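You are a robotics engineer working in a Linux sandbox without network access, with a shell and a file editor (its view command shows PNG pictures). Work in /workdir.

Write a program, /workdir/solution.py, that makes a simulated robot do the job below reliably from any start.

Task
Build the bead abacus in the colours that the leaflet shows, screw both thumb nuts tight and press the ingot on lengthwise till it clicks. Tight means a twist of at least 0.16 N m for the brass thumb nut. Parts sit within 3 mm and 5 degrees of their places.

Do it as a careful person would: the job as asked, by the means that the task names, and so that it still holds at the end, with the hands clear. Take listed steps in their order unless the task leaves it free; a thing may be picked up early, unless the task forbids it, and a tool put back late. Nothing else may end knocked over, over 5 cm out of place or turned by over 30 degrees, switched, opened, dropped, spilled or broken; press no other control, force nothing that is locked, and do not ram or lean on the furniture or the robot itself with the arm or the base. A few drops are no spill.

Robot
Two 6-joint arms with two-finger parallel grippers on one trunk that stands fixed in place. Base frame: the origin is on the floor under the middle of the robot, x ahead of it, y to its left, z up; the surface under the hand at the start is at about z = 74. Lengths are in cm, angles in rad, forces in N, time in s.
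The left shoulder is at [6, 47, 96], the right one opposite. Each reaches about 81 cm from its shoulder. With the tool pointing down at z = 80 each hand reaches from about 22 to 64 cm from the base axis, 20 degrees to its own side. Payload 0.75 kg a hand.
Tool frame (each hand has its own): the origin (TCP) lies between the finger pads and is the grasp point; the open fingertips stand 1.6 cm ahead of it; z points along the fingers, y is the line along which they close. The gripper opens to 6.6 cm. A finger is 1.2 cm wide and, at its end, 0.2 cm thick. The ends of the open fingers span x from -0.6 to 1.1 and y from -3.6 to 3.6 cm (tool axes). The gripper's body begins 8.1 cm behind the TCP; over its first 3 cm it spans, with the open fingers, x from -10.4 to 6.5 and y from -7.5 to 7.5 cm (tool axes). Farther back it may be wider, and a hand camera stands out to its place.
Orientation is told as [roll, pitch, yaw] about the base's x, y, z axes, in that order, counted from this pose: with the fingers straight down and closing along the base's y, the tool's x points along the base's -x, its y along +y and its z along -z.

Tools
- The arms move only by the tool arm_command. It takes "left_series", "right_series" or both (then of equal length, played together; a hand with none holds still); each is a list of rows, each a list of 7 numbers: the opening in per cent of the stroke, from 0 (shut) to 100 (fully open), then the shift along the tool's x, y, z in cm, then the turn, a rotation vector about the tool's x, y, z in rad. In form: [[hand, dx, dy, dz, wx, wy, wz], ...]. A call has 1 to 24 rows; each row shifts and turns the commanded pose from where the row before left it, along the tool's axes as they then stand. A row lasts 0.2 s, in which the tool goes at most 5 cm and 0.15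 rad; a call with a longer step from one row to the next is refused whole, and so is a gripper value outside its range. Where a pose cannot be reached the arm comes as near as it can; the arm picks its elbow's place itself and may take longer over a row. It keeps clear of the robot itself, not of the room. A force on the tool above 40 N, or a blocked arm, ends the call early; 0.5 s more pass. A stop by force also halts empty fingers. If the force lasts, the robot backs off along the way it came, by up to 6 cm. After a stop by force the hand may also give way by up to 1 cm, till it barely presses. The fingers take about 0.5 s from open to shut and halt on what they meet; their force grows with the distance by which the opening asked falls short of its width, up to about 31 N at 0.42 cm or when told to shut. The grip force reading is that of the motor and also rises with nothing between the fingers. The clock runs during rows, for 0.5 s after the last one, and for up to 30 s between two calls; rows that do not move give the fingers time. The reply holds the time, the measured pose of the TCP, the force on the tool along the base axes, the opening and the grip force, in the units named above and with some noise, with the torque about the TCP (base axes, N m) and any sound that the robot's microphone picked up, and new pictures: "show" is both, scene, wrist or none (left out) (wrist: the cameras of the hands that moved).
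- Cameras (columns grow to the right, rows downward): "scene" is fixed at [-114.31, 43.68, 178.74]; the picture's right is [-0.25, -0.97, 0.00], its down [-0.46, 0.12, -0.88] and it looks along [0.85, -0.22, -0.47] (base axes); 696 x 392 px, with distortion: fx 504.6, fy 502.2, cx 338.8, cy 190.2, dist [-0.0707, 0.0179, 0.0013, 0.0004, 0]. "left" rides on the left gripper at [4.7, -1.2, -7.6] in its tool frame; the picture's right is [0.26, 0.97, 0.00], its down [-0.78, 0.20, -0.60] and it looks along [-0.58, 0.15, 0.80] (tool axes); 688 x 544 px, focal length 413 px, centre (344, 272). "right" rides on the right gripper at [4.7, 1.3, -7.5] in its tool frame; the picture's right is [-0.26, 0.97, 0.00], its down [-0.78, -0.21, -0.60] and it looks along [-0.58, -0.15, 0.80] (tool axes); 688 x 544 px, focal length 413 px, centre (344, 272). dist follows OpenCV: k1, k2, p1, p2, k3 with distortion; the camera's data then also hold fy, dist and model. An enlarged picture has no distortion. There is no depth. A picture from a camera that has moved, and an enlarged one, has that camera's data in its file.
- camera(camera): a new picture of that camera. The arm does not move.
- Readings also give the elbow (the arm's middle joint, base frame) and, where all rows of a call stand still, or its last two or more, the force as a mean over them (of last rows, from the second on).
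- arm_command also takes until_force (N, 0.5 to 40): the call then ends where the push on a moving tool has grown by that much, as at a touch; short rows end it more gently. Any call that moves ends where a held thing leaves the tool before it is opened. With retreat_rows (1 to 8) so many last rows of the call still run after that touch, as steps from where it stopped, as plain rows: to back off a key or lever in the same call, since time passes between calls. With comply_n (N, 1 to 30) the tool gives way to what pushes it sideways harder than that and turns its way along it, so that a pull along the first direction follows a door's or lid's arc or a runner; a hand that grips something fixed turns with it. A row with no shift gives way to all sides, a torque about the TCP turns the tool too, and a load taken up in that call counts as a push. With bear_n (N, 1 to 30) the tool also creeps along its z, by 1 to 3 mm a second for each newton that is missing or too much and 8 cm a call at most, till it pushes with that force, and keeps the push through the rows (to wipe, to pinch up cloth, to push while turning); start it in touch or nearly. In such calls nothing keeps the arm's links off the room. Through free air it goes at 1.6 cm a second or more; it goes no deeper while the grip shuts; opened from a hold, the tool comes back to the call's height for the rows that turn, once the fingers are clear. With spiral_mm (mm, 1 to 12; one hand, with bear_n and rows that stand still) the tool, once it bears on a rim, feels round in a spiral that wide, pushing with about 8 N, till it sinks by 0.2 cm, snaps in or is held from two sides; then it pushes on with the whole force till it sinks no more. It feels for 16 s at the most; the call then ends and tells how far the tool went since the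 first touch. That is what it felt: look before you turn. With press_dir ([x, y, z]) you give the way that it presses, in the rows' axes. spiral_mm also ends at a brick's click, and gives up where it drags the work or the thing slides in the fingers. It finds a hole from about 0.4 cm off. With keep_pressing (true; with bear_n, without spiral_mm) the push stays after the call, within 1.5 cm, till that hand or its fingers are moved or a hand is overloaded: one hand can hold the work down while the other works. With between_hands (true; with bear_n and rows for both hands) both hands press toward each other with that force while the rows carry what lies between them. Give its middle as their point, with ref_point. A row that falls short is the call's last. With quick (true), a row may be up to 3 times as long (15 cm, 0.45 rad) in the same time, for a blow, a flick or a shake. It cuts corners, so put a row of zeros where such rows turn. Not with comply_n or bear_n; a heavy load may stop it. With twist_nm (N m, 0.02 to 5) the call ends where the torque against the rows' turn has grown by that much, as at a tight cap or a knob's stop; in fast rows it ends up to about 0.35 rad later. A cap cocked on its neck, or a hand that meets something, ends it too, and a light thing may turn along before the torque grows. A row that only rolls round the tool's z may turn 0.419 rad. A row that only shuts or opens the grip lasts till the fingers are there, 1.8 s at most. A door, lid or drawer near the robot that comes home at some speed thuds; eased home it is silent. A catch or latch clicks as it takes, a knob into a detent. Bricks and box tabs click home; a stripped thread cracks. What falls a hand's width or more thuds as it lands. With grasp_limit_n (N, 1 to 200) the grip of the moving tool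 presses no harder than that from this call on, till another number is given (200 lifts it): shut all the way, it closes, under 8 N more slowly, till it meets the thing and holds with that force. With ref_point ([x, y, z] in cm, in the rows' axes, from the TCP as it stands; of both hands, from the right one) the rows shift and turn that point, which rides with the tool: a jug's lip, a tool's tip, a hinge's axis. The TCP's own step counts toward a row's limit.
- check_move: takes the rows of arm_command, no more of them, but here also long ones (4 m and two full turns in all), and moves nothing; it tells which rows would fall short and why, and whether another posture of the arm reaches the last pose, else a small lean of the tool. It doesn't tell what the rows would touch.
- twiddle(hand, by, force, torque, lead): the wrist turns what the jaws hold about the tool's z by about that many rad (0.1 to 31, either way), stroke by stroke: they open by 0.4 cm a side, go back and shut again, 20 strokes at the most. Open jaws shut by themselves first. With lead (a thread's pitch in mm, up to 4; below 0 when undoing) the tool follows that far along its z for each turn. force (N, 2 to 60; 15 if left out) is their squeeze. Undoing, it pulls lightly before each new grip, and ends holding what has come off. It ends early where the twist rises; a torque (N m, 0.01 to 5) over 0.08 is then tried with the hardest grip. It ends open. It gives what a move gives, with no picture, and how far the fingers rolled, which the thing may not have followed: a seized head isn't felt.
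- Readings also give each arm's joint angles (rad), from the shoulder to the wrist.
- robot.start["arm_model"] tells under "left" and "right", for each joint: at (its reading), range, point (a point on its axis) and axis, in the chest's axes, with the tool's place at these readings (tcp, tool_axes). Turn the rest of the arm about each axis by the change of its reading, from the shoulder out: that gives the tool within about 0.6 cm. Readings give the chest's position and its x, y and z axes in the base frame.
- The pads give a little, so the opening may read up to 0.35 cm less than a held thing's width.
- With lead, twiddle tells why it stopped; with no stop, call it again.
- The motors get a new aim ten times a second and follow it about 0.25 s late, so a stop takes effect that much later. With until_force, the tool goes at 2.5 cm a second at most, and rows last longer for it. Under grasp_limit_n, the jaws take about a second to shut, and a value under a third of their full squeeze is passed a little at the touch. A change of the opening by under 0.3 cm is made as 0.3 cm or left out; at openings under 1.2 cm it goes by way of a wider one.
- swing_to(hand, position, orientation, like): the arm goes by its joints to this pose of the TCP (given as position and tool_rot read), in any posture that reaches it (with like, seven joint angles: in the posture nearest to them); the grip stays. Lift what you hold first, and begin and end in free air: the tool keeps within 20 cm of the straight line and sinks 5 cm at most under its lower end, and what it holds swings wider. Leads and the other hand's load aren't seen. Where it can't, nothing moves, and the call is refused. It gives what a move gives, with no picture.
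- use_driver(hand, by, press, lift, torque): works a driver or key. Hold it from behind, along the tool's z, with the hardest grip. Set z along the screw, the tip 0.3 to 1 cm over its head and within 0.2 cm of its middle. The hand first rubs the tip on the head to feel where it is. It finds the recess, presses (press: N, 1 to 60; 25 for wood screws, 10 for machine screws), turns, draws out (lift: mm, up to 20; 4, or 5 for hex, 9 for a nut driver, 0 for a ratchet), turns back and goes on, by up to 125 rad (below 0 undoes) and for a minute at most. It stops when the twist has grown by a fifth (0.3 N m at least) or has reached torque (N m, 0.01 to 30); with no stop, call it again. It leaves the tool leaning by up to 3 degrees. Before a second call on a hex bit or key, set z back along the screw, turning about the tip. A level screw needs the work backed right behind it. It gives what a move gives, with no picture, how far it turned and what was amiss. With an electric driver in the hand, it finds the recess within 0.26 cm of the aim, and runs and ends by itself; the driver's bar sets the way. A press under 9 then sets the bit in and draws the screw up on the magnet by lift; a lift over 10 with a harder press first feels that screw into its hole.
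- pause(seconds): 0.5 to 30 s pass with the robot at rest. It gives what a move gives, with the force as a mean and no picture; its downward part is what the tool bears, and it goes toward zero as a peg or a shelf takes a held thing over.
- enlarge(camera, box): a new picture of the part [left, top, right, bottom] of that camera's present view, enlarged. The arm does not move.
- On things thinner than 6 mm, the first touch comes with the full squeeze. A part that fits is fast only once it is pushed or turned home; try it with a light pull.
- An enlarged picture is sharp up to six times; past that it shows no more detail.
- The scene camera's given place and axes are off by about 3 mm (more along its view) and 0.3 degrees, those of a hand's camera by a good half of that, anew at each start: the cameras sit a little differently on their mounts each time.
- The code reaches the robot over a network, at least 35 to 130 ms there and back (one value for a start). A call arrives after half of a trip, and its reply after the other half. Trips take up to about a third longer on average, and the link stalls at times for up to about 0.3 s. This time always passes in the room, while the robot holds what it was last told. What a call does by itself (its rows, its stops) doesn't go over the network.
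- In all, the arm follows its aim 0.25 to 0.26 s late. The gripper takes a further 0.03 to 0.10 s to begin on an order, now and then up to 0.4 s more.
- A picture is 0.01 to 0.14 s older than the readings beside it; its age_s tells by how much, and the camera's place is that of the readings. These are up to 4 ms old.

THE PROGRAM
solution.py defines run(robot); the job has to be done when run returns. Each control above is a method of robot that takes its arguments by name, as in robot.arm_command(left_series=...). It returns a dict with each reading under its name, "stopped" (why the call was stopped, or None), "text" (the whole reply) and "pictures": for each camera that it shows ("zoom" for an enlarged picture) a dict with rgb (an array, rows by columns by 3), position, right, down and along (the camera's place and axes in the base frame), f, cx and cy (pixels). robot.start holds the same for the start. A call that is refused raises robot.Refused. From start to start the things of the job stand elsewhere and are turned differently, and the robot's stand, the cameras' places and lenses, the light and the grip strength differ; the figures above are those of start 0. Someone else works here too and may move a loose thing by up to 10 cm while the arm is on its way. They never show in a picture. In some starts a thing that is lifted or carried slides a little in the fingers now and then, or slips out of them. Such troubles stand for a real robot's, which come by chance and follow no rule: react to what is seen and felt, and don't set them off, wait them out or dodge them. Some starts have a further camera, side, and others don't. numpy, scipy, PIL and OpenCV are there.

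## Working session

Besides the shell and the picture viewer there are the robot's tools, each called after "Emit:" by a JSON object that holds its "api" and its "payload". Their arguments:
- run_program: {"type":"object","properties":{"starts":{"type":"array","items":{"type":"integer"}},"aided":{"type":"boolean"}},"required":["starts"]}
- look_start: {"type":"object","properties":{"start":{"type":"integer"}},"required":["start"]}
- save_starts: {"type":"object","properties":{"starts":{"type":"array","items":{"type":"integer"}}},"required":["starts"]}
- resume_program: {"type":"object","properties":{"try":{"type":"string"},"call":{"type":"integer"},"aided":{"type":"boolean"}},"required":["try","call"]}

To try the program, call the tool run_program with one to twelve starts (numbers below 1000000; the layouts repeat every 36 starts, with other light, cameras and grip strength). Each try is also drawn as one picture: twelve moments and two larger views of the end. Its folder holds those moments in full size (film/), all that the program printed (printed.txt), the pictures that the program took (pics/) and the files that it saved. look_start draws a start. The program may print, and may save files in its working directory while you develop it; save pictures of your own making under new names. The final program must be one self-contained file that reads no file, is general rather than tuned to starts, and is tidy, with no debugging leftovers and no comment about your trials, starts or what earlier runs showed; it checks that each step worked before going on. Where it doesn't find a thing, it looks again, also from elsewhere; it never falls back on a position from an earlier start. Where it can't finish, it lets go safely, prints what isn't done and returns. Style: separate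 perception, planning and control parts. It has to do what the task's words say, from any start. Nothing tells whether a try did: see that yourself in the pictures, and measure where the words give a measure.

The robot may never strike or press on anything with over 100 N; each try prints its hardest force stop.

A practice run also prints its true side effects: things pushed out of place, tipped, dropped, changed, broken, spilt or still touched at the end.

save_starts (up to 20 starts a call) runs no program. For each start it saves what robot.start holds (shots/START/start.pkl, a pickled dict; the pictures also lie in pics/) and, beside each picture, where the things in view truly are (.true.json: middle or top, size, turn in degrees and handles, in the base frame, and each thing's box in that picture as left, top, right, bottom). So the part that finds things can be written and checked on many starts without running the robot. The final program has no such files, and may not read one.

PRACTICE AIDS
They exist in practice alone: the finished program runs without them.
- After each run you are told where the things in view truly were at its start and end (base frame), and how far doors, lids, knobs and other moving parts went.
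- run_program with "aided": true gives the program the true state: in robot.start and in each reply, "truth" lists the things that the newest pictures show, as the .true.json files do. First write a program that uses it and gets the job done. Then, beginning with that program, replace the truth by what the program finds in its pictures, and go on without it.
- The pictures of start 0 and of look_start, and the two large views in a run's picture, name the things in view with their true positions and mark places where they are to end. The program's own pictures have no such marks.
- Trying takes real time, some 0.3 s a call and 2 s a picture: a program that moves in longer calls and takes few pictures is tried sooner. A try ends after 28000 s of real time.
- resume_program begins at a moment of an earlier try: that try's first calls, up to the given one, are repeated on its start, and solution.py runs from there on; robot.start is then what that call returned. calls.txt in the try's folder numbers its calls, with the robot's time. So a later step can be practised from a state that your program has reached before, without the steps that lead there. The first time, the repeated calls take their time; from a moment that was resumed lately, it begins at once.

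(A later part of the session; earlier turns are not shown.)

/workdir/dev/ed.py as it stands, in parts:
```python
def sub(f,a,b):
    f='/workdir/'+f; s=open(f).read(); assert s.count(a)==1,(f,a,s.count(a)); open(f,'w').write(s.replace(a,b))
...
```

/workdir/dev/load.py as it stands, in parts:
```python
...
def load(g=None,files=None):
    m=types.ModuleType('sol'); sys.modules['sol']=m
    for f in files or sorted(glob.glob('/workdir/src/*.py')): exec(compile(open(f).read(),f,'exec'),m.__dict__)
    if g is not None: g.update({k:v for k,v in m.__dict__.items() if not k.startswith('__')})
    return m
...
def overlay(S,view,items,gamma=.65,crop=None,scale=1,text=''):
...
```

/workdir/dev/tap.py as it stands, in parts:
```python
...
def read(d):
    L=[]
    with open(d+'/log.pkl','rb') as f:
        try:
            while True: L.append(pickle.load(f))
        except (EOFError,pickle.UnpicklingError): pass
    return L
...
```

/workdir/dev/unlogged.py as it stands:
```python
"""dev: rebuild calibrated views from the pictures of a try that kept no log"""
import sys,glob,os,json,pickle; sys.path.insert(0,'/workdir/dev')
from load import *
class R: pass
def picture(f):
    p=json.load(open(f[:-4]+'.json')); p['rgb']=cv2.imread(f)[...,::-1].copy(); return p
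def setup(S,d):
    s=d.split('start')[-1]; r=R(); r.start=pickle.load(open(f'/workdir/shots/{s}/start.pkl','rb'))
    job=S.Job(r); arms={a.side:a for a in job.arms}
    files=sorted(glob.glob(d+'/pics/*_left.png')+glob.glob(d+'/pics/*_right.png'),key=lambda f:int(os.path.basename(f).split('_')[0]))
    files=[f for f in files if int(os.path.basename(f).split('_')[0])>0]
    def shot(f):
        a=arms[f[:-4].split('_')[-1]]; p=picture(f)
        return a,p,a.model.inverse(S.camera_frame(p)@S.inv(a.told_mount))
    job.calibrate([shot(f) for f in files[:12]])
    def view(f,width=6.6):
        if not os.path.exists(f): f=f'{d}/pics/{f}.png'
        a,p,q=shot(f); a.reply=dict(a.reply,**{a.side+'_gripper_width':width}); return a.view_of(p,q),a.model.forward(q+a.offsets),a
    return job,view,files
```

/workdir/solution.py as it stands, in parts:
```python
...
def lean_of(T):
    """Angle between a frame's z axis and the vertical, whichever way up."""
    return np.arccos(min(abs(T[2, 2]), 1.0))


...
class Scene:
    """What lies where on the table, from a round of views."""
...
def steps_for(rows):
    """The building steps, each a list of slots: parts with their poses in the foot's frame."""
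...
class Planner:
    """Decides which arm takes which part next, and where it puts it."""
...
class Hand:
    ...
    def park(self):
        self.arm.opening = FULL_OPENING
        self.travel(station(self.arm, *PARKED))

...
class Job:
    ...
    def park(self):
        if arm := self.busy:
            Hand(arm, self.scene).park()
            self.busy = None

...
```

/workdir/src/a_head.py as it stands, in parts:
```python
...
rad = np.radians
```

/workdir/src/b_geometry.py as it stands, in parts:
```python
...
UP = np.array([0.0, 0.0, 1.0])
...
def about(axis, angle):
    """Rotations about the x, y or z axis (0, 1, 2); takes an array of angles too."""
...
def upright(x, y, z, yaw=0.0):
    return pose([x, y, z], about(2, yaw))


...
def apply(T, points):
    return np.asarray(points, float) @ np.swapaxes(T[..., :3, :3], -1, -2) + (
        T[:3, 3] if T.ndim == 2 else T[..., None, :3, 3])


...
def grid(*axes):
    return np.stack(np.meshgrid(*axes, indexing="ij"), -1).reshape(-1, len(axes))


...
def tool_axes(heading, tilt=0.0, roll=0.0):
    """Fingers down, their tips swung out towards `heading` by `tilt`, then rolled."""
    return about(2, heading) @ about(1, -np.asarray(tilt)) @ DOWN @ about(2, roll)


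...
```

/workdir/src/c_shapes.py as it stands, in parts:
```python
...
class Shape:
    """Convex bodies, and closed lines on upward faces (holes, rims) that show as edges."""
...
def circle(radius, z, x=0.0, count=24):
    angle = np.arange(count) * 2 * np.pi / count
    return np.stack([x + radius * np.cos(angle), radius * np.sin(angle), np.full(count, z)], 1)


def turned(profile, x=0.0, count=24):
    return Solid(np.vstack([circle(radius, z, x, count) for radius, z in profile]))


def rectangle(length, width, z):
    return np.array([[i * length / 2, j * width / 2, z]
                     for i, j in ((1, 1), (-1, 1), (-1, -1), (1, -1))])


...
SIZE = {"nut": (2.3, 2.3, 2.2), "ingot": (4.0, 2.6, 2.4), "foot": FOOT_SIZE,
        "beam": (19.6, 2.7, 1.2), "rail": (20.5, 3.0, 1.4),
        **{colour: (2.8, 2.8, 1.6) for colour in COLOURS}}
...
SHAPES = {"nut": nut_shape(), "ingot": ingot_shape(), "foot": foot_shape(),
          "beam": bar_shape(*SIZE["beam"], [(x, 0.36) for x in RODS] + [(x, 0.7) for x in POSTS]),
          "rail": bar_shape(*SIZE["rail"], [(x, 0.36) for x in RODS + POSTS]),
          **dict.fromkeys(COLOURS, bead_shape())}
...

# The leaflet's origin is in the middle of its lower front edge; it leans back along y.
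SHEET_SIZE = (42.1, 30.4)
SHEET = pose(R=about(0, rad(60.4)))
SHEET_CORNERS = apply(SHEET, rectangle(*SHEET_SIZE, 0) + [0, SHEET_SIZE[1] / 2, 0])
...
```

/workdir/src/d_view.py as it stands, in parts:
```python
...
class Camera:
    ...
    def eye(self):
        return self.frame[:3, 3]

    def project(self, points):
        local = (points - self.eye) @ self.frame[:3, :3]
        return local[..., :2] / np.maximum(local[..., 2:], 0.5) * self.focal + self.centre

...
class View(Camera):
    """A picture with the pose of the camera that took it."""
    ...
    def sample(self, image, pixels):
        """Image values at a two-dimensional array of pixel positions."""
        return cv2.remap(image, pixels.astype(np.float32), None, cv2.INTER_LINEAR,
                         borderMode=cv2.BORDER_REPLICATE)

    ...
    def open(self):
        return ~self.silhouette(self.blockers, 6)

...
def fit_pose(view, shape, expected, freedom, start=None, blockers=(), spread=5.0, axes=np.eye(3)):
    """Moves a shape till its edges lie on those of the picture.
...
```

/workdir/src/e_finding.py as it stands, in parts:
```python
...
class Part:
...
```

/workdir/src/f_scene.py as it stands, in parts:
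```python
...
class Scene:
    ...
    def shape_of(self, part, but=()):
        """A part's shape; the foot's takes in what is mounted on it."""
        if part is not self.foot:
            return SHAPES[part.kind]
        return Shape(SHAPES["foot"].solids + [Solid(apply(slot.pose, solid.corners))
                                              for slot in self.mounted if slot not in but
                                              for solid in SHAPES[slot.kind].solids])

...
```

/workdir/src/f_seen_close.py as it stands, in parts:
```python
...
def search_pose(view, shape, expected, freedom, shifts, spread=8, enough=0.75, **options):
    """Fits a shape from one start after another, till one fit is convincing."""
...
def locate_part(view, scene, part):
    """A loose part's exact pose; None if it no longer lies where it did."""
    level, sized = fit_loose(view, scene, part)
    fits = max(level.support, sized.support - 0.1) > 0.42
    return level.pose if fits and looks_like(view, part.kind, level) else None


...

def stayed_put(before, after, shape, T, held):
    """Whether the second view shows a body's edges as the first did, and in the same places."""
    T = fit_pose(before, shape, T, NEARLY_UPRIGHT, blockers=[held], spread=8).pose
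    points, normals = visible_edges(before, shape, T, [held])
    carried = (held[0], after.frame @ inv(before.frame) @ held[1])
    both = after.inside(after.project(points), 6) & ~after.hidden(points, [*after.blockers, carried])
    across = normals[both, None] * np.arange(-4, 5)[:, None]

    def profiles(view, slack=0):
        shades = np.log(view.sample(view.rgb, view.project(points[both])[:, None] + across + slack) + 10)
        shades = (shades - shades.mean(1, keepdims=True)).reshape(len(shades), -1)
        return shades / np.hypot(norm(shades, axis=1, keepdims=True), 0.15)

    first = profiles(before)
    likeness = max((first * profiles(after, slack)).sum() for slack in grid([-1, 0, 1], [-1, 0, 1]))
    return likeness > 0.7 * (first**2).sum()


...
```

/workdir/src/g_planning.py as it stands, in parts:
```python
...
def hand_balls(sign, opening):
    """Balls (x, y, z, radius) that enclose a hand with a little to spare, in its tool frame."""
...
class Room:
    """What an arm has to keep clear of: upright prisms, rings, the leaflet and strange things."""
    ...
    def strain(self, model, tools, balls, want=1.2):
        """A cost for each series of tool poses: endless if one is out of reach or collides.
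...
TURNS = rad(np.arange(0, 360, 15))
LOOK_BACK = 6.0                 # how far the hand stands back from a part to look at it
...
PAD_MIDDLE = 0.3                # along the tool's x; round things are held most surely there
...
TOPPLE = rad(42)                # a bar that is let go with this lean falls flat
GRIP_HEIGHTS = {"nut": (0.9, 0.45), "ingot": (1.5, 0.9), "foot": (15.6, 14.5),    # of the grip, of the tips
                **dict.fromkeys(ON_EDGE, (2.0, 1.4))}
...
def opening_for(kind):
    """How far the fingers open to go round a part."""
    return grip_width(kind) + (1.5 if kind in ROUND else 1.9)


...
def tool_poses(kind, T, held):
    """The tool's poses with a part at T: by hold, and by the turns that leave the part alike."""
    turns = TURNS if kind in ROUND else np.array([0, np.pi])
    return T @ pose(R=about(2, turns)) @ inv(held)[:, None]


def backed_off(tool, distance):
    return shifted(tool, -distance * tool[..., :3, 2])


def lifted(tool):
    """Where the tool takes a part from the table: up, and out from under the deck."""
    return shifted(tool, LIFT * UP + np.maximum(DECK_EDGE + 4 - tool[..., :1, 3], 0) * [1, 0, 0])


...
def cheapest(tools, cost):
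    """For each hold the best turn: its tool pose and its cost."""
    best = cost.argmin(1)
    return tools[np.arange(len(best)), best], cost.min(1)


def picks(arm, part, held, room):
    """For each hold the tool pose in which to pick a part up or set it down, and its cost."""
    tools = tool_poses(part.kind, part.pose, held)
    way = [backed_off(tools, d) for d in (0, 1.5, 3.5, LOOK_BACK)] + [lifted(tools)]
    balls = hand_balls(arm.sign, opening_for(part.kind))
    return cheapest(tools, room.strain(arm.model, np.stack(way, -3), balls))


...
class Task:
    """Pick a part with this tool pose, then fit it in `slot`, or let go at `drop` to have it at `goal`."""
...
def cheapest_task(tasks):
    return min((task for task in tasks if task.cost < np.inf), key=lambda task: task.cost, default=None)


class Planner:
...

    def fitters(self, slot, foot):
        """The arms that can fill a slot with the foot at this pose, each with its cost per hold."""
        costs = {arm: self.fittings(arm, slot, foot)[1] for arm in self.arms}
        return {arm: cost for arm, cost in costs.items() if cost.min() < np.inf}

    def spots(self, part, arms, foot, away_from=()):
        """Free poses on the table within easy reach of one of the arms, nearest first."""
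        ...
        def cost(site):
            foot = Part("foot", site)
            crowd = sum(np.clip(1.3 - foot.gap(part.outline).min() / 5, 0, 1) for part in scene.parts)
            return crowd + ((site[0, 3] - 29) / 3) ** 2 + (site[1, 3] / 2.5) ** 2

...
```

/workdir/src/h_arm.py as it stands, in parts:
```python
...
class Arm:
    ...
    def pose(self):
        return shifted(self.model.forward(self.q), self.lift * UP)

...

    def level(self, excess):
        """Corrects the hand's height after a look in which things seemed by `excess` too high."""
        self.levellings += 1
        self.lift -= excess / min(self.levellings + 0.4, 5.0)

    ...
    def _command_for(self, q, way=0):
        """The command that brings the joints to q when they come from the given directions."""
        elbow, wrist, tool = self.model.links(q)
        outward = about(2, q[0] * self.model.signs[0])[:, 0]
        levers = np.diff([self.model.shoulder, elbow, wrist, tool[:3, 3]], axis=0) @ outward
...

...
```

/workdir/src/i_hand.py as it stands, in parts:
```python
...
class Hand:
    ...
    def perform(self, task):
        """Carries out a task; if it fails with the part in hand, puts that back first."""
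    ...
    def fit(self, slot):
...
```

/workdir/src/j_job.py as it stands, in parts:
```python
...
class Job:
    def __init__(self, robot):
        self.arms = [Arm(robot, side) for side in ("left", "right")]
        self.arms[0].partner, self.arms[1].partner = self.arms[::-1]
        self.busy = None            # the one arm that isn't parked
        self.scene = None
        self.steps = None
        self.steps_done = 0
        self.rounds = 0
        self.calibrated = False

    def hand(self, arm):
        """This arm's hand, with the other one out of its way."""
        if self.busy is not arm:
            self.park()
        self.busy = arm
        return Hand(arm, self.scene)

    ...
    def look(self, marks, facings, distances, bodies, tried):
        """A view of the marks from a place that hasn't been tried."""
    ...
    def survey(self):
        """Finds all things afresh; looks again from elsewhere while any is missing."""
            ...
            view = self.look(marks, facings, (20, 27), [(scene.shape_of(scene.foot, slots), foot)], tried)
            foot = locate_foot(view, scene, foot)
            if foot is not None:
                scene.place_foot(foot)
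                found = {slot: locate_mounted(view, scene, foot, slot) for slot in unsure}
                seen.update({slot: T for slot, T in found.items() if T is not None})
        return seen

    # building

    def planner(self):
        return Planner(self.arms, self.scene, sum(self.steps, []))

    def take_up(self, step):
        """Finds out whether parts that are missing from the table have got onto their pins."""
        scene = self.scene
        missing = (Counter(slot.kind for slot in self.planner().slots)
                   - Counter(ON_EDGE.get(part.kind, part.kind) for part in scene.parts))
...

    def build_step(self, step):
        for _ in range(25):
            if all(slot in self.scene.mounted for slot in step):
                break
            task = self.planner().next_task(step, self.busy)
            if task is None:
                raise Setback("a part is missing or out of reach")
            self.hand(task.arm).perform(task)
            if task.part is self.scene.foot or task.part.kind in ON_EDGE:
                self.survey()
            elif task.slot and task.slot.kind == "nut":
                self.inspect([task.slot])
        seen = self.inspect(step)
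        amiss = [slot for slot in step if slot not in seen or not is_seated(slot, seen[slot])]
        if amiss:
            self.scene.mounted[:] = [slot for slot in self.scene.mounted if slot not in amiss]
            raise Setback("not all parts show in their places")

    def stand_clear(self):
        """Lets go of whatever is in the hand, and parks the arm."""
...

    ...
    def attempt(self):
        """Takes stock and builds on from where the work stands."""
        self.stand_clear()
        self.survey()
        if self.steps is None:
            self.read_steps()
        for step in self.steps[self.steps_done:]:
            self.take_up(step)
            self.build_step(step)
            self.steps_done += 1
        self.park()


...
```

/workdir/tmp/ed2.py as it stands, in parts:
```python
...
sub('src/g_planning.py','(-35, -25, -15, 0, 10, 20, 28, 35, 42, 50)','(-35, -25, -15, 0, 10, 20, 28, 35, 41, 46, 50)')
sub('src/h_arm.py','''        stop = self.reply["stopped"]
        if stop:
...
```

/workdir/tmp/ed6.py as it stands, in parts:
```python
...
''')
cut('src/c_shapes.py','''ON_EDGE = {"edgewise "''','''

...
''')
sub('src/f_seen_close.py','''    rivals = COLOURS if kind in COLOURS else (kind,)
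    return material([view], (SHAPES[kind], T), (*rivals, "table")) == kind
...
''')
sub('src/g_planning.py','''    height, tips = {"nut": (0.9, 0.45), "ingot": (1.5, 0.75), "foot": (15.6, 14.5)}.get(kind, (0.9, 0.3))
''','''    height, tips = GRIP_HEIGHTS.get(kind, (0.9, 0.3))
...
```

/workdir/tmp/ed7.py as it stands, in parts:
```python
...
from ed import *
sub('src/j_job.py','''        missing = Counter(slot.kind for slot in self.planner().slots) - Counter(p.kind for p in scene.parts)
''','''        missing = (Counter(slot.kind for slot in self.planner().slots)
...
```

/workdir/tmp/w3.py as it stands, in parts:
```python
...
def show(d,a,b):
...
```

View /workdir/tmp/m1.png

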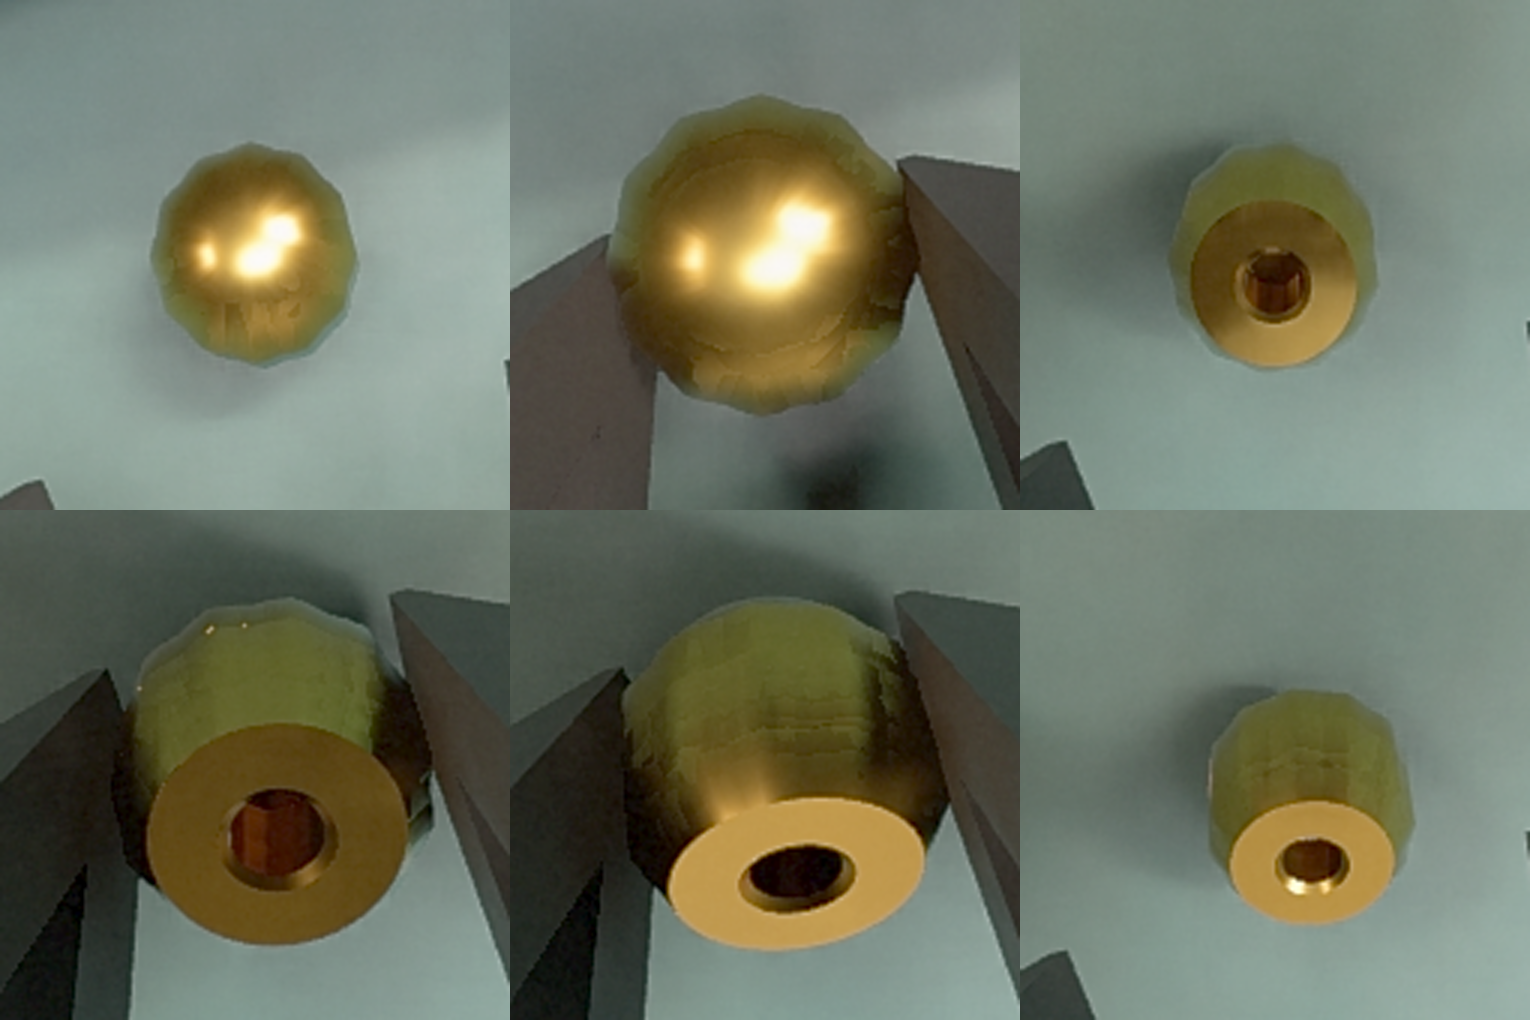

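```bash
cd /workdir && cp -r src src_v3c && cat dev/ed.py && python3 - <<'E'
import sys; sys.path.insert(0,'dev')
from ed import *
def rep(f,a,b):
    s=open(f).read(); assert s.count(a)==1,(f,a,s.count(a)); open(f,'w').write(s.replace(a,b))
rep('src/c_shapes.py','''

# The leaflet's origin''','''
# A nut that has dropped may lie any way up. These shapes are set about its middle.
NUT_MIDDLE = 1.1
NUT_FACE = Shape([], [circle(radius, -1.05) for radius in (0.86, 0.39)])
TUMBLED_NUT = Shape([turned([(0.86, -1.05), (1.14, -0.15), (1.14, 0.2), (0.87, 0.7), (0.5, 1.02), (0.05, 1.15)])],
                    NUT_FACE.rims)


# The leaflet's origin''')
rep('src/f_seen_close.py','''def stayed_put(''','''def locate_face(view, middle):
    """Which way a loose nut's underside faces, by its ring round a dark hole; None if that doesn't show."""
    sight = (view.eye - middle) / norm(view.eye - middle)
    R = about(2, (angles := grid(rad(np.arange(0, 360, 8)), rad(np.arange(50, 181, 8))))[:, 0]) @ about(1, angles[:, 1])
    places = middle + grid(*[[-0.2, 0, 0.2]] * 2, [0]) @ view.frame[:3, :3].T
    poses = pose(places[:, None], R[R[..., 2] @ sight < -0.25]).reshape(-1, 4, 4)
    rings = np.vstack([circle(radius, -1.05, count=16) for radius in (0.17, 0.5, 0.74, 0.98)])
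    shades = np.log(view.sample(view.rgb, view.project(apply(poses, rings))) + 10)
    hole, inner, outer, beyond = np.split(shades, 4, axis=1)
    score = (np.clip((inner - hole)[..., 1], -0.4, 0.4) + np.minimum(norm(outer - beyond, axis=-1), 0.4)
             - np.minimum(norm(outer - inner, axis=-1), 0.8)).mean(1)
    fits = []
    for T in poses[score.argsort()[-4:]]:
        T = fit_pose(view, TUMBLED_NUT, T, np.array([0.2, 0.2, 0.2, 0.2, 0.2, 0.2]), spread=4).pose
        fits.append(fit_pose(view, NUT_FACE, T, np.array([0.1, 0.1, 0.3, 0.05, 0.05, 0.05]), spread=2))
    best = max(fits, key=lambda fit: fit.support)
    global LAST; LAST = (score.max(), best)
    return -best.pose[:3, 2] if score.max() > 0.3 and best.support > 0.7 else None


def stayed_put(''')
rep('src/h_arm.py','''    def level(self, excess):''','''    def close_up(self, view, point, zoom=2.5):
        """An enlarged view of what surrounds a point in the present one."""
        size = view.size / zoom
        corner = np.clip(view.project(point) - size / 2, 0, view.size - size)
        box = [*corner.round().tolist(), *(corner + size).round().tolist()]
        return View(self.robot.enlarge(camera=self.side, box=box)["pictures"]["zoom"], view.frame)

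    def level(self, excess):''')
rep('src/g_planning.py','''    def fitters(self, slot, foot):''','''    def plan_righting(self, nut, face):
        """A carry that rolls a tumbled nut's face downward: the hand leans one way, then the other."""
        held = pose([PAD_MIDDLE, 0, 1.25]) @ inv(pose(UP * NUT_MIDDLE, tool_axes(0, ROLLING_TILTS)))
        room, tasks = Room(self.scene, without=nut), []
        tools = tool_poses("nut", nut.pose, held)
        faces = face @ tools[..., :3, :3]
        rest = np.arccos(np.clip(-faces @ held[:, :3, 2].T, -1, 1))     # by pick, its turn, and drop
        for arm in self.arms:
            start = pick_costs(arm, "nut", tools, room) + 10 * faces[..., 1] ** 2
            for goal in self.spots(nut, [arm], self.scene.foot.pose)[:8]:
                drops, end = picks(arm, Part("nut", goal), held, room)
                total = start[..., None] + end + 30 * np.maximum(rest, 0.15)
                hold, turn, drop = np.unravel_index(total.argmin(), total.shape)
                tasks.append(Task(total.min(), arm, nut, tools[hold, turn], drop=drops[drop], goal=goal))
        return cheapest_task(tasks)

    def fitters(self, slot, foot):''')
rep('src/g_planning.py','''def picks(arm, part, held, room):
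    """For each hold the tool pose in which to pick a part up or set it down, and its cost."""
    tools = tool_poses(part.kind, part.pose, held)
    way = [backed_off(tools, d) for d in (0, 1.5, 3.5, LOOK_BACK)] + [lifted(tools)]
    balls = hand_balls(arm.sign, opening_for(part.kind))
    return cheapest(tools, room.strain(arm.model, np.stack(way, -3), balls))
''','''def pick_costs(arm, kind, tools, room):
    """The cost of each tool pose for picking a part up or setting it down."""
    way = [backed_off(tools, d) for d in (0, 1.5, 3.5, LOOK_BACK)] + [lifted(tools)]
    return room.strain(arm.model, np.stack(way, -3), hand_balls(arm.sign, opening_for(kind)))


def picks(arm, part, held, room):
    """For each hold the best tool pose in which to pick a part up or set it down, and its cost."""
    tools = tool_poses(part.kind, part.pose, held)
    return cheapest(tools, pick_costs(arm, part.kind, tools, room))
''')
rep('src/g_planning.py','''GRIP_HEIGHTS = {''','''ROLLING_TILTS = rad([-38, -28, -15, 0, 15, 28, 40, 50])     # of the hand, as it rolls a nut over
GRIP_HEIGHTS = {''')
rep('src/j_job.py','''        self.calibrated = False

''','''        self.calibrated = False
        self.handled = None         # the kind of part that was taken last
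        self.troubled = set()       # the kinds with which there has been a setback

''')
rep('src/j_job.py','''    # building
''','''    def face_of(self, nut):
        """Which way a loose nut's underside faces; None if it shows from no side, as it shouldn't."""
        scene, tried = self.scene, []
        for facing in about(2, TURNS[::6]) @ [0.82, 0, 0.57]:
            view = self.look(apply(nut.pose, rectangle(*SIZE["nut"])), [facing], (26, 32),
                             [(scene.shape_of(scene.foot), scene.foot.pose)], tried)
            if (found := locate_part(view, scene, nut)) is not None:
                middle = apply(found, UP * NUT_MIDDLE)
                if (face := locate_face(self.busy.close_up(view, middle), middle)) is not None:
                    return face
        return None

    # building
''')
rep('src/j_job.py','''    def build_step(self, step):''','''    def right_nuts(self):
        """Rolls each loose nut that has tumbled back on to its underside."""
        for nut in [part for part in self.scene.parts if part.kind == "nut"]:
            for _ in range(5):
                face = self.face_of(nut)
                if face is None or (task := self.planner().plan_righting(nut, face)) is None:
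                    break
                self.hand(task.arm).perform(task)

    def build_step(self, step):''')
rep('src/j_job.py','''            self.hand(task.arm).perform(task)
            if task.part is self.scene.foot''','''            self.handled = task.part.kind
            self.hand(task.arm).perform(task)
            if task.part is self.scene.foot''')
rep('src/j_job.py','''        self.stand_clear()
        self.survey()
''','''        self.troubled.add(self.handled)
        self.stand_clear()
        self.survey()
''')
rep('src/j_job.py','''            self.take_up(step)
''','''            self.take_up(step)
            if step[0].kind == "nut" and "nut" in self.troubled:
                self.right_nuts()
''')
E
cat > tmp/face1.py <<'E'
import sys; sys.path.insert(0,'/workdir/dev')
from unlogged import *
S=load(); d='runs/042_start959788'; job,view,files=setup(S,d)
ims=[]
for n,(x,y),w in [('119',(338,115),3.7),('123',(345,190),2.2),('600',(337,128),3.7),('604',(345,215),2.2),('1319',(345,215),2.2),('1315',(337,128),3.7),('830',(337,128),3.7),('942',(337,128),3.7),('1050',(337,128),3.7),('1093',(337,128),3.7),('1203',(337,128),3.7),('1267',(337,128),3.7)]:
    v,T,a=view(n+'_right',w)
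    ray=v.frame[:3,:3]@np.append((np.array([x,y])-v.centre)/v.focal,1); c=v.eye+ray*(75.1-v.eye[2])/ray[2]
    f=S.search_pose(v,S.SHAPES['nut'],S.upright(*c[:2],74),np.array([.5,.5,.06,0,0,0]),S.grid([-.6,0,.6],[-.6,0,.6],[0]))
    m=S.apply(f.pose,S.UP*1.1)
    import time; t=time.time(); face=S.locate_face(v,m); sc,b=S.LAST
    txt=f'{n} sup {f.support:.2f} sc {sc:.2f} face {b.support:.2f} beta {np.degrees(np.arccos(-b.pose[2,2])):.0f}'
    print(txt,face,time.time()-t)
    ims.append(overlay(S,v,[(S.TUMBLED_NUT,b.pose)],crop=(v.project(m),75),scale=3,text=txt))
cv2.imwrite('tmp/m1.png',np.vstack([np.hstack(ims[i:i+4]) for i in (0,4,8)]))
E
python3 tmp/face1.py; cat dev/tracer.py | head -50; ls dev
```

```text
def sub(f,a,b):
    f='/workdir/'+f; s=open(f).read(); assert s.count(a)==1,(f,a,s.count(a)); open(f,'w').write(s.replace(a,b))
def cut(f,a,b,new):
    """replaces from the text a up to (not including) the text b; b=None: to the end"""
    f='/workdir/'+f; s=open(f).read(); assert s.count(a)==1,(f,a,s.count(a)); i=s.index(a); j=s.index(b,i) if b else len(s); open(f,'w').write(s[:i]+new+s[j:])
119 sup 0.94 sc 0.27 face 0.65 beta 63 None 0.09246373176574707
123 sup 0.41 sc 0.33 face 0.44 beta 65 None 0.09632682800292969
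600 sup 0.66 sc 0.71 face 1.00 beta 5 [-0.08 -0.02  1.  ] 0.09302973747253418
604 sup 0.72 sc 0.74 face 0.95 beta 2 [-0.03  0.03  1.  ] 0.10521459579467773
1319 sup 0.47 sc 0.56 face 0.88 beta 19 [0.27 0.19 0.94] 0.10585856437683105
1315 sup 0.53 sc 0.66 face 0.94 beta 18 [0.29 0.1  0.95] 0.0878899097442627
830 sup 0.67 sc 0.68 face 0.95 beta 5 [-0.08 -0.01  1.  ] 0.09515595436096191
942 sup 0.71 sc 0.62 face 0.98 beta 5 [-0.09  0.01  1.  ] 0.0874485969543457
1050 sup 0.00 sc 0.02 face 0.00 beta 66 None 0.07929301261901855
1093 sup 0.52 sc 0.72 face 0.95 beta 18 [0.24 0.19 0.95] 0.09435892105102539
1203 sup 0.58 sc 0.70 face 0.94 beta 18 [0.22 0.21 0.95] 0.09183382987976074
1267 sup 0.51 sc 0.72 face 0.96 beta 18 [0.29 0.08 0.95] 0.10471796989440918
"""dev only: logs what the program measures and decides"""
import numpy as np,time,traceback
def install(S,tap,out):
    def say(*a): print('%4d %6.1f'%(tap.n,state['t']()),*a,file=out,flush=True)
    def tm():
        return state['last']
    state={'t':tm,'last':0.,'fit':None,'nfit':0,'cum':0}
    def clock():
        r=tap.last
        if isinstance(r,dict) and 'time_s' in r:
            state['last']=r['time_s']
            if r is not state.get('r') and any(w in r['text'] for w in ('short','could not','near as','itself')): print('%4d %6.1f NOTE'%(tap.n,r['time_s']),r['text'][:200].replace('\n',' / '),file=out)
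            state['r']=r
    def v(a,n=2): return '['+' '.join('%.*f'%(n,x) for x in np.ravel(a))+']'
    def delta(T,E): return v(T[:3,3]-E[:3,3])+v(np.degrees(S.rotation_vector(T[:3,:3]@E[:3,:3].T)),1)
    def wrap(owner,name,after=None,before=None):
        f=getattr(owner,name)
        def g(*a,**k):
            clock(); c=before(*a,**k) if before else None
            try: r=f(*a,**k)
            except S.Setback as e:
                clock()
                if not getattr(e,'told',0) and not isinstance(e,S.Resisted): e.told=1; say('!!!! SETBACK in',name,':',e)
                raise
            clock()
            if after: after(r,c,*a,**k)
            return r
        setattr(owner,name,g)
    def fitted(r,c,view,shape,expected,*a,**k): state['fit']=r; state['nfit']+=1
    wrap(S,'fit_pose',fitted)
    def sp(r,c,*a,**k): state['fit']=r
    wrap(S,'search_pose',sp)
    def fs(): f=state['fit']; n=state['nfit']; state['nfit']=0; return 'sup %.2f n %d%s'%(f.support,f.count,' x%d'%n if n>1 else '')
    def zero(*a,**k): state['nfit']=0
    def truth(name,T,h):
        r=tap.last; l=[t for t in r.get('truth',[]) if name in t['name']] if isinstance(r,dict) else []
        if not l or T is None: return ''
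        c=S.apply(T,[0,0,h/2]); t=min(l,key=lambda t:np.linalg.norm(c-t['centre']))
        return '' if np.linalg.norm(c-t['centre'])>3 else ' -true'+v(c-t['centre'])+(' tilt %d'%t['tilt'] if t['tilt']>1 else '')
    nm=lambda k:'bead' if k in S.COLOURS else k
    wrap(S,'locate_part',lambda r,c,view,scene,part:say('  part',part.kind,fs(),'NONE' if r is None else delta(r,part.pose),truth(nm(part.kind),r,S.SIZE[part.kind][2])),zero)
    wrap(S,'locate_foot',lambda r,c,view,scene,*a,**k:say('  foot',fs(),'NONE' if r is None else delta(r,scene.foot.pose),truth('foot',r,17.4)),zero)
    wrap(S,'locate_held',lambda r,c,view,tool,part:say('  held',fs(),'NONE' if r is None else v(r[:3,3])+' d'+delta(r,part.pose)+truth(nm(part.kind),tool@r,S.SIZE[part.kind][2])),zero)
    wrap(S,'locate_mounted',lambda r,c,view,scene,foot,slot,**k:say('  mounted',slot.kind,fs(),'NONE' if r is None else delta(r,slot.pose)),zero)
    wrap(S,'locate_nut',lambda r,c,view,e:say('  nut',fs(),'NONE' if r is None else delta(r,e)+' intool'+v((np.linalg.inv(view.blockers[0][1])@r)[:3,3])),zero)
    wrap(S,'stayed_put',lambda r,c,b,a,*x:say('  CAUGHT' if not r else '  MISS loose','rise %.2f'%(a.eye[2]-b.eye[2])))
    def tw0(arm,t,p): state['cum0']=arm.rolled; return arm.pose
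    def tw(r,c,arm,t,p): state['cum']+=arm.rolled-state['cum0']; say('  TIGHTEN %.3f'%t,r,'CUM %.2f w %.2f tw %.2f F %.1f z %.2f'%(state['cum'],arm.width,arm.reply[arm.side+'_moment'][2],arm.push,arm.pose[2,3]),'drift',v((S.apply(arm.pose,p)-S.apply(c,p))@arm.pose[:3,:3]))
    wrap(S.Arm,'twist_up',tw,tw0); wrap(S.Hand,'start_nut',None,lambda *a,**k:state.update(cum=0))
    wrap(S,'read_leaflet',lambda r,c,*a:say('leaflet',[x and ''.join(y[0] for y in x) for x in r]))
__pycache__
bench.py
build.py
data11.py
data15.py
ed.py
fake.py
kin0.py
kin1.py
lint.py
load.py
logged.py
replay.py
rig0.py
rig2.py
stopat.py
stub.py
tap.py
tracer.py
unlogged.py
vis0.py
watch.sh
```

View /workdir/tmp/m1.png

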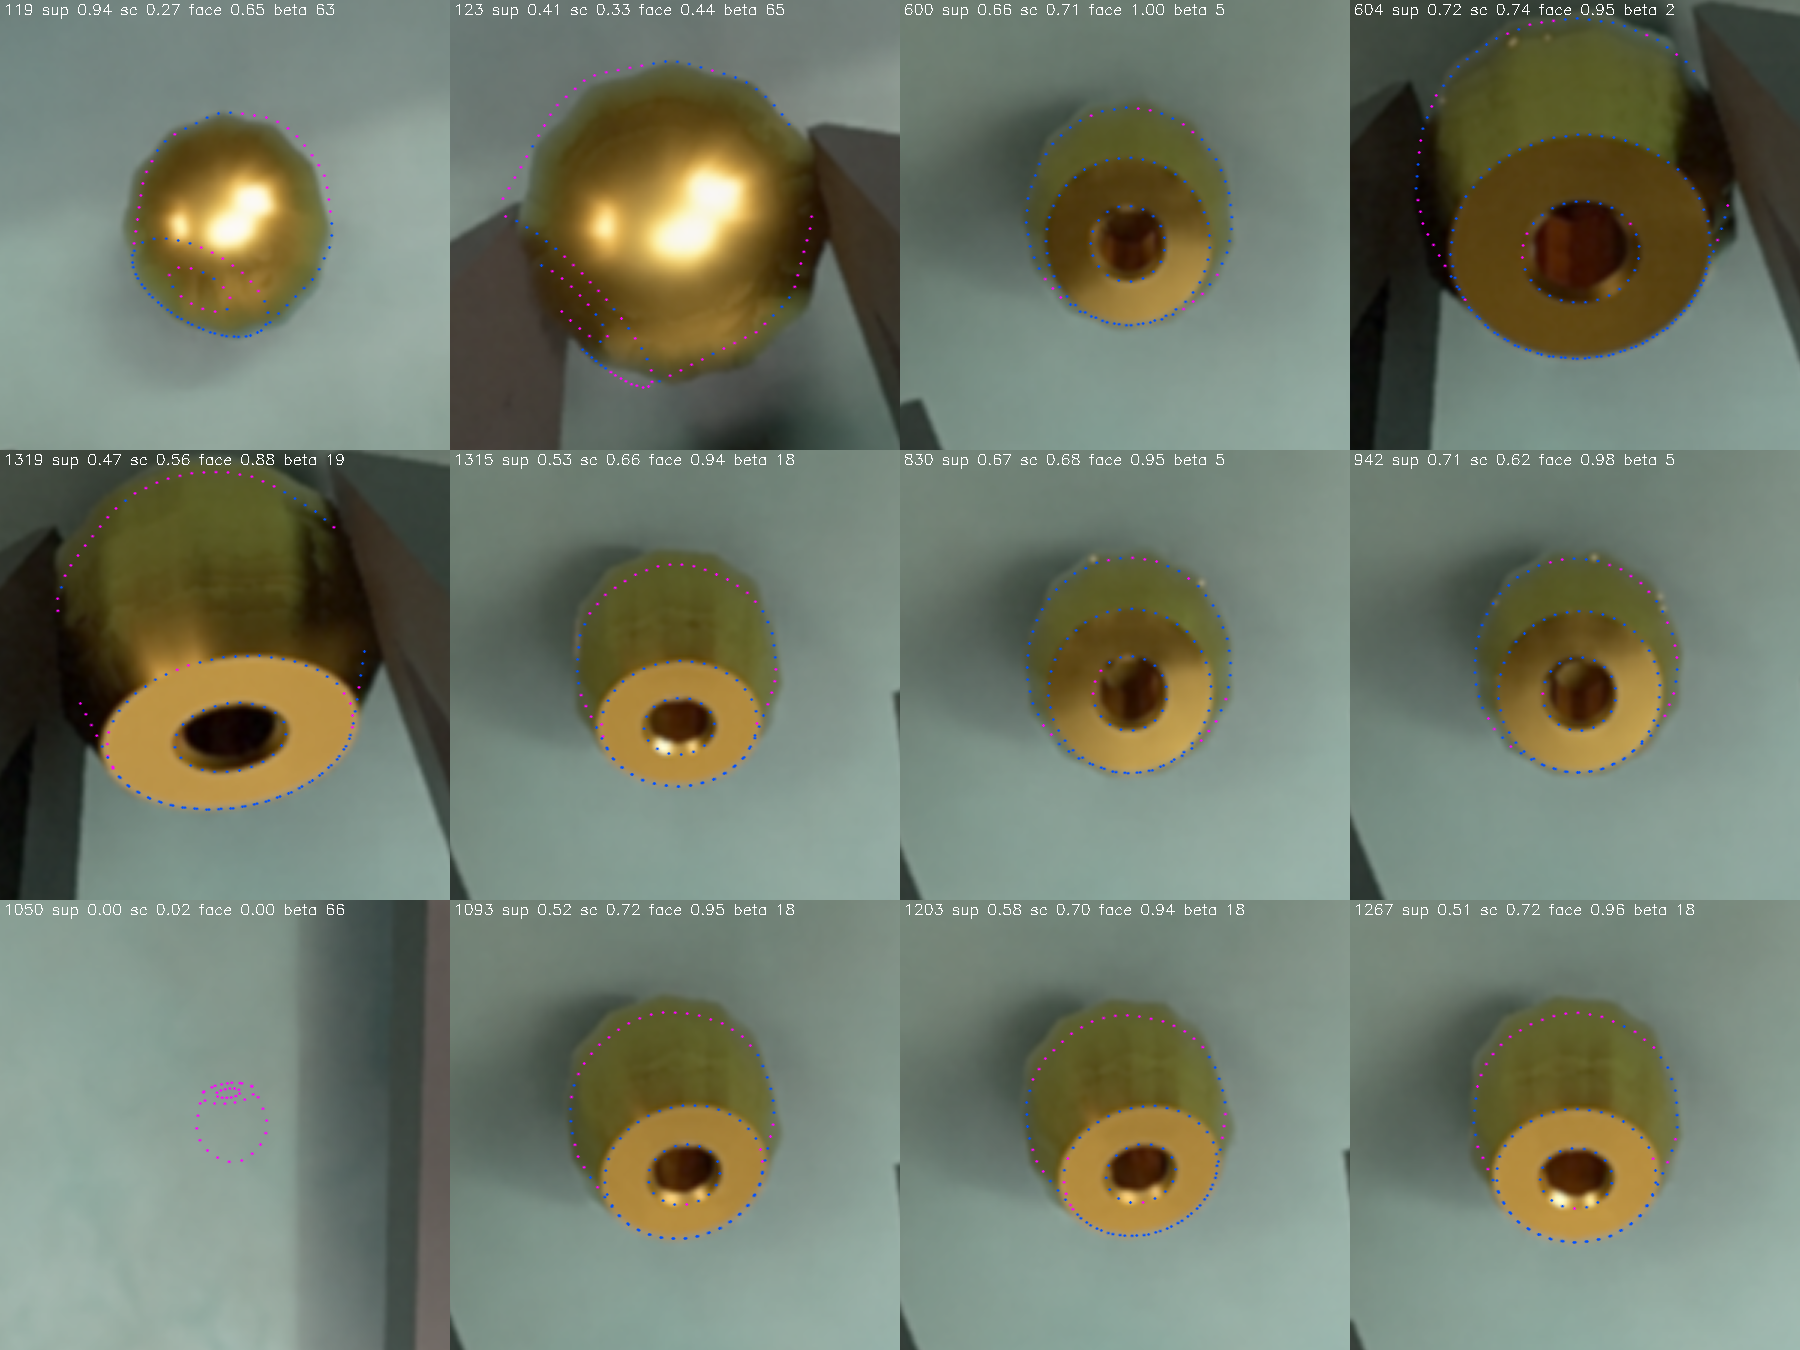

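```bash
cd /workdir && python3 - <<'E'
import sys; sys.path.insert(0,'dev')
from ed import *
sub('src/f_seen_close.py','score.max() > 0.3 and best.support > 0.7','score.max() > 0.45 and best.support > 0.75')
from unlogged import *
S=load(); job,view,files=setup(S,'runs/042_start959788')
pickle.dump([(a.mount,a.offsets) for a in job.arms],open('tmp/cal959788.pkl','wb'))
E
cat > tmp/patch_nut.py <<'E'
import pickle,numpy as np,cv2,sys
sys.path.insert(0,'/workdir/dev')
from load import overlay
def install(S,tap,out):
    init=S.Job.__init__
    def init2(j,r):
        init(j,r); j.calibrated=True; j.steps_done=7; j.troubled.add('nut')
        for a,(m,o) in zip(j.arms,pickle.load(open('/workdir/tmp/cal959788.pkl','rb'))): a.mount,a.offsets=m,o
    S.Job.__init__=init2
    rows=[('red','green','red'),('white','red','white'),('green','white','green'),('red','green','red'),('yellow',)*3]
    steps=S.steps_for(rows)
    sinit=S.Scene.__init__
    def sinit2(s,views,table,leaflet,foot,earlier=None):
        if earlier is None:
            class E: pass
            earlier=E(); earlier.mounted=sum(steps[:7],[]); earlier.misses=[]; earlier.foot=foot
        sinit(s,views,table,leaflet,foot,earlier)
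    S.Scene.__init__=sinit2
    def rs(j): j.steps=steps
    S.Job.read_steps=rs
    lf=S.locate_face
    def lf2(view,m):
        r=lf(view,m); sc,b=S.LAST
        txt=f'{tap.n} sc {sc:.2f} face {b.support:.2f} beta {np.degrees(np.arccos(-b.pose[2,2])):.0f} cam {np.degrees(np.arccos(((view.eye-m)/np.linalg.norm(view.eye-m))[2])):.0f}'
        print('FACE',txt,r,m,view.eye-m,file=out,flush=True)
        cv2.imwrite(f'face{tap.n:04d}.png',overlay(S,view,[(S.TUMBLED_NUT,b.pose)],crop=(view.project(m),75),scale=2,text=txt)); return r
    S.locate_face=lf2
    pr=S.Planner.plan_righting
    def pr2(p,nut,face):
        t=pr(p,nut,face)
        if t: print('RIGHTING',t.arm.side,'cost %.1f'%t.cost,'lean %.0f -> %.0f'%(np.degrees(S.lean_of(t.tool)),np.degrees(S.lean_of(t.drop))),'face',face,'->',t.drop[:3,:3]@t.tool[:3,:3].T@face,'at',t.goal[:3,3],file=out,flush=True)
        else: print('RIGHTING none',file=out,flush=True)
        return t
    S.Planner.plan_righting=pr2
    rn=S.Job.right_nuts
    def rn2(j):
        rn(j); j.park(); print('righted'); raise SystemExit
    S.Job.right_nuts=rn2
install(S,tap,out)
E
PATCH=tmp/patch_nut.py python3 dev/build.py dev; sed -i 's/^def install(S,tap,out):/def install(S,tap,out):\n    import pickle,numpy as np,cv2\n    from load import overlay/' tmp/patch_nut.py; cat solution.py
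```

```text
/workdir/snap/27_084227.py
import os
os.environ['OMP_NUM_THREADS']=os.environ['OPENBLAS_NUM_THREADS']='1'
import sys; sys.path.insert(0,'/workdir/dev')
from load import load
from tap import Tap
import tracer,traceback
def run(robot):
    S=load(files=['/workdir/snap/27_084227.py']); tap=Tap(robot); out=open('trace.txt','w'); tracer.install(S,tap,out)
    init=S.Job.__init__
    def skipping(j,r): init(j,r); j.steps_done=0
    S.Job.__init__=skipping
    if 'tmp/patch_nut.py': exec(open('/workdir/'+'tmp/patch_nut.py').read(),dict(S=S,tap=tap,out=out))
    try: S.run(tap)
    except BaseException: traceback.print_exc(file=out); out.flush(); print('CRASH')
```

Emit:
{"api": "resume_program", "payload": {"try": "042_start959788", "call": 626}}

```text
start 959788: the program ran to its end; ended at 1013 s after 0 calls; force stops 0; side effects: none; picture: runs/044_start959788/film.png
truly, at the start (base frame, cm): abacus foot middle [35.9, 0.9, 82.7], turned -89.0 degrees; abacus bead middle [26.8, 11.5, 74.8], turned 178.0 degrees; abacus bead middle [52.8, 23.9, 74.8], turned -111.0 degrees; abacus bead middle [50.8, -15.0, 74.8], turned 87.0 degrees; abacus bead middle [23.0, -3.1, 74.8], turned -94.0 degrees; abacus bead middle [29.4, -20.1, 74.8], turned -146.0 degrees; abacus bead middle [21.7, 35.0, 74.8], turned -121.0 degrees; abacus bead middle [34.1, 29.0, 74.8], turned 80.0 degrees; abacus bead middle [28.4, 22.9, 74.8], turned -16.0 degrees; abacus bead middle [27.6, -14.2, 74.8], turned 139.0 degrees; abacus bead middle [24.2, -25.4, 74.8], turned -170.0 degrees; abacus bead middle [37.0, -22.2, 74.8], turned -65.0 degrees; abacus bead middle [48.1, 32.9, 74.8], turned -73.0 degrees; abacus bead middle [24.7, 5.8, 74.8], turned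 110.0 degrees; abacus bead middle [48.4, 17.4, 74.8], turned 32.0 degrees; abacus beam middle [51.3, 2.7, 74.6], turned -81.0 degrees
truly, at the end (base frame, cm): abacus foot middle [28.6, -0.3, 82.7], turned -103.0 degrees; abacus bead middle [29.5, 4.0, 82.0], turned -106.0 degrees; abacus bead middle [28.6, -0.3, 77.2], turned -31.0 degrees; abacus bead middle [29.5, 4.0, 77.2], turned -103.0 degrees; abacus bead middle [27.6, -4.6, 78.8], turned 121.0 degrees; abacus bead middle [27.6, -4.6, 77.2], turned -154.0 degrees; abacus bead middle [29.5, 4.0, 78.8], turned -176.0 degrees; abacus bead middle [28.6, -0.3, 82.0], turned -14.0 degrees; abacus bead middle [28.6, -0.3, 80.4], turned 27.0 degrees; abacus bead middle [29.5, 4.0, 80.4], turned -30.0 degrees; abacus bead middle [27.6, -4.6, 82.0], turned 144.0 degrees; abacus bead middle [27.6, -4.6, 80.4], turned 99.0 degrees; abacus bead middle [28.6, -0.3, 78.8], turned 11.0 degrees; abacus bead middle [28.6, -0.3, 86.6], turned -97.0 degrees; abacus bead middle [27.6, -4.5, 86.6], turned 175.0 degrees; abacus bead middle [29.5, 4.0, 86.6], turned 8.0 degrees
CRASH
```

```bash
cd /workdir; cat runs/044_start959788/trace.txt; ls runs/044_start959788 runs/044_start959788/pics | head -20; python3 - <<'E'
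import pickle
r=pickle.load(open('/workdir/shots/959788/start.pkl','rb')); print(r.keys())
E
```

```text
Traceback (most recent call last):
  File "solution.py", line 13, in run
    try: S.run(tap)
         ~~~~~^^^^^
  File "/workdir/snap/27_084227.py", line 2349, in run
    job, furthest, patience = Job(robot), 0, PATIENCE
                              ~~~^^^^^^^
  File "<string>", line 9, in init2
  File "solution.py", line 10, in skipping
    def skipping(j,r): init(j,r); j.steps_done=0
                       ~~~~^^^^^
  File "/workdir/snap/27_084227.py", line 2144, in __init__
    self.arms = [Arm(robot, side) for side in ("left", "right")]
                 ~~~^^^^^^^^^^^^^
  File "/workdir/snap/27_084227.py", line 1542, in __init__
    self.first_picture = robot.start["pictures"][side]
                         ~~~~~~~~~~~~~~~~~~~~~~~^^^^^^
KeyError: 'left'
runs/044_start959788:
calls.txt
film
film.png
log.pkl
printed.txt
solution.py
trace.txt
dict_keys(['stopped', 'text', 'time_s', 'left_position', 'left_tool_rot', 'left_wrist_force', 'left_moment', 'left_gripper_width', 'left_grasp_force', 'left_joint angles', 'left_elbow', 'right_position', 'right_tool_rot', 'right_wrist_force', 'right_moment', 'right_gripper_width', 'right_grasp_force', 'right_joint angles', 'right_elbow', 'chest position', 'chest axes', 'head pan, tilt', 'pictures', 'arm_model'])ls: cannot access 'runs/044_start959788/pics': No such file or directory
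```

```bash
cd /workdir && python3 - <<'E'
import sys; sys.path.insert(0,'dev')
from ed import *
sub('tmp/patch_nut.py',"        init(j,r); j.calibrated","        now=r.start; r.start=pickle.load(open('/workdir/shots/959788/start.pkl','rb'))\n        init(j,r)\n        for a in j.arms: a.reply=now; a.command=a._command_for(a.q)\n        j.calibrated")
E
cat dev/fake.py | head -30
```

```text
"""dry run of the motion logic with an ideal robot and no pictures"""
```

Emit:
{"api": "resume_program", "payload": {"try": "042_start959788", "call": 626}}

```text
start 959788: the program ran to its end; ended at 1185 s after 94 calls; force stops 0; side effects: none; picture: runs/045_start959788/film.png
truly, at the start (base frame, cm): abacus foot middle [35.9, 0.9, 82.7], turned -89.0 degrees; abacus bead middle [26.8, 11.5, 74.8], turned 178.0 degrees; abacus bead middle [52.8, 23.9, 74.8], turned -111.0 degrees; abacus bead middle [50.8, -15.0, 74.8], turned 87.0 degrees; abacus bead middle [23.0, -3.1, 74.8], turned -94.0 degrees; abacus bead middle [29.4, -20.1, 74.8], turned -146.0 degrees; abacus bead middle [21.7, 35.0, 74.8], turned -121.0 degrees; abacus bead middle [34.1, 29.0, 74.8], turned 80.0 degrees; abacus bead middle [28.4, 22.9, 74.8], turned -16.0 degrees; abacus bead middle [27.6, -14.2, 74.8], turned 139.0 degrees; abacus bead middle [24.2, -25.4, 74.8], turned -170.0 degrees; abacus bead middle [37.0, -22.2, 74.8], turned -65.0 degrees; abacus bead middle [48.1, 32.9, 74.8], turned -73.0 degrees; abacus bead middle [24.7, 5.8, 74.8], turned 110.0 degrees; abacus bead middle [48.4, 17.4, 74.8], turned 32.0 degrees; abacus beam middle [51.3, 2.7, 74.6], turned -81.0 degrees
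truly, at the end (base frame, cm): abacus foot middle [28.6, -0.3, 82.7], turned -103.0 degrees; abacus bead middle [29.5, 4.0, 82.0], turned -106.0 degrees; abacus bead middle [28.6, -0.3, 77.2], turned -31.0 degrees; abacus bead middle [29.5, 4.0, 77.2], turned -103.0 degrees; abacus bead middle [27.6, -4.6, 78.8], turned 121.0 degrees; abacus bead middle [27.6, -4.6, 77.2], turned -154.0 degrees; abacus bead middle [29.5, 4.0, 78.8], turned -176.0 degrees; abacus bead middle [28.6, -0.3, 82.0], turned -14.0 degrees; abacus bead middle [28.6, -0.3, 80.4], turned 27.0 degrees; abacus bead middle [29.5, 4.0, 80.4], turned -30.0 degrees; abacus bead middle [27.6, -4.6, 82.0], turned 144.0 degrees; abacus bead middle [27.6, -4.6, 80.4], turned 99.0 degrees; abacus bead middle [28.6, -0.3, 78.8], turned 11.0 degrees; abacus bead middle [28.6, -0.3, 86.6], turned -97.0 degrees; abacus bead middle [27.6, -4.5, 86.6], turned 175.0 degrees; abacus bead middle [29.5, 4.0, 86.6], turned 8.0 degrees
righted
CRASH
```

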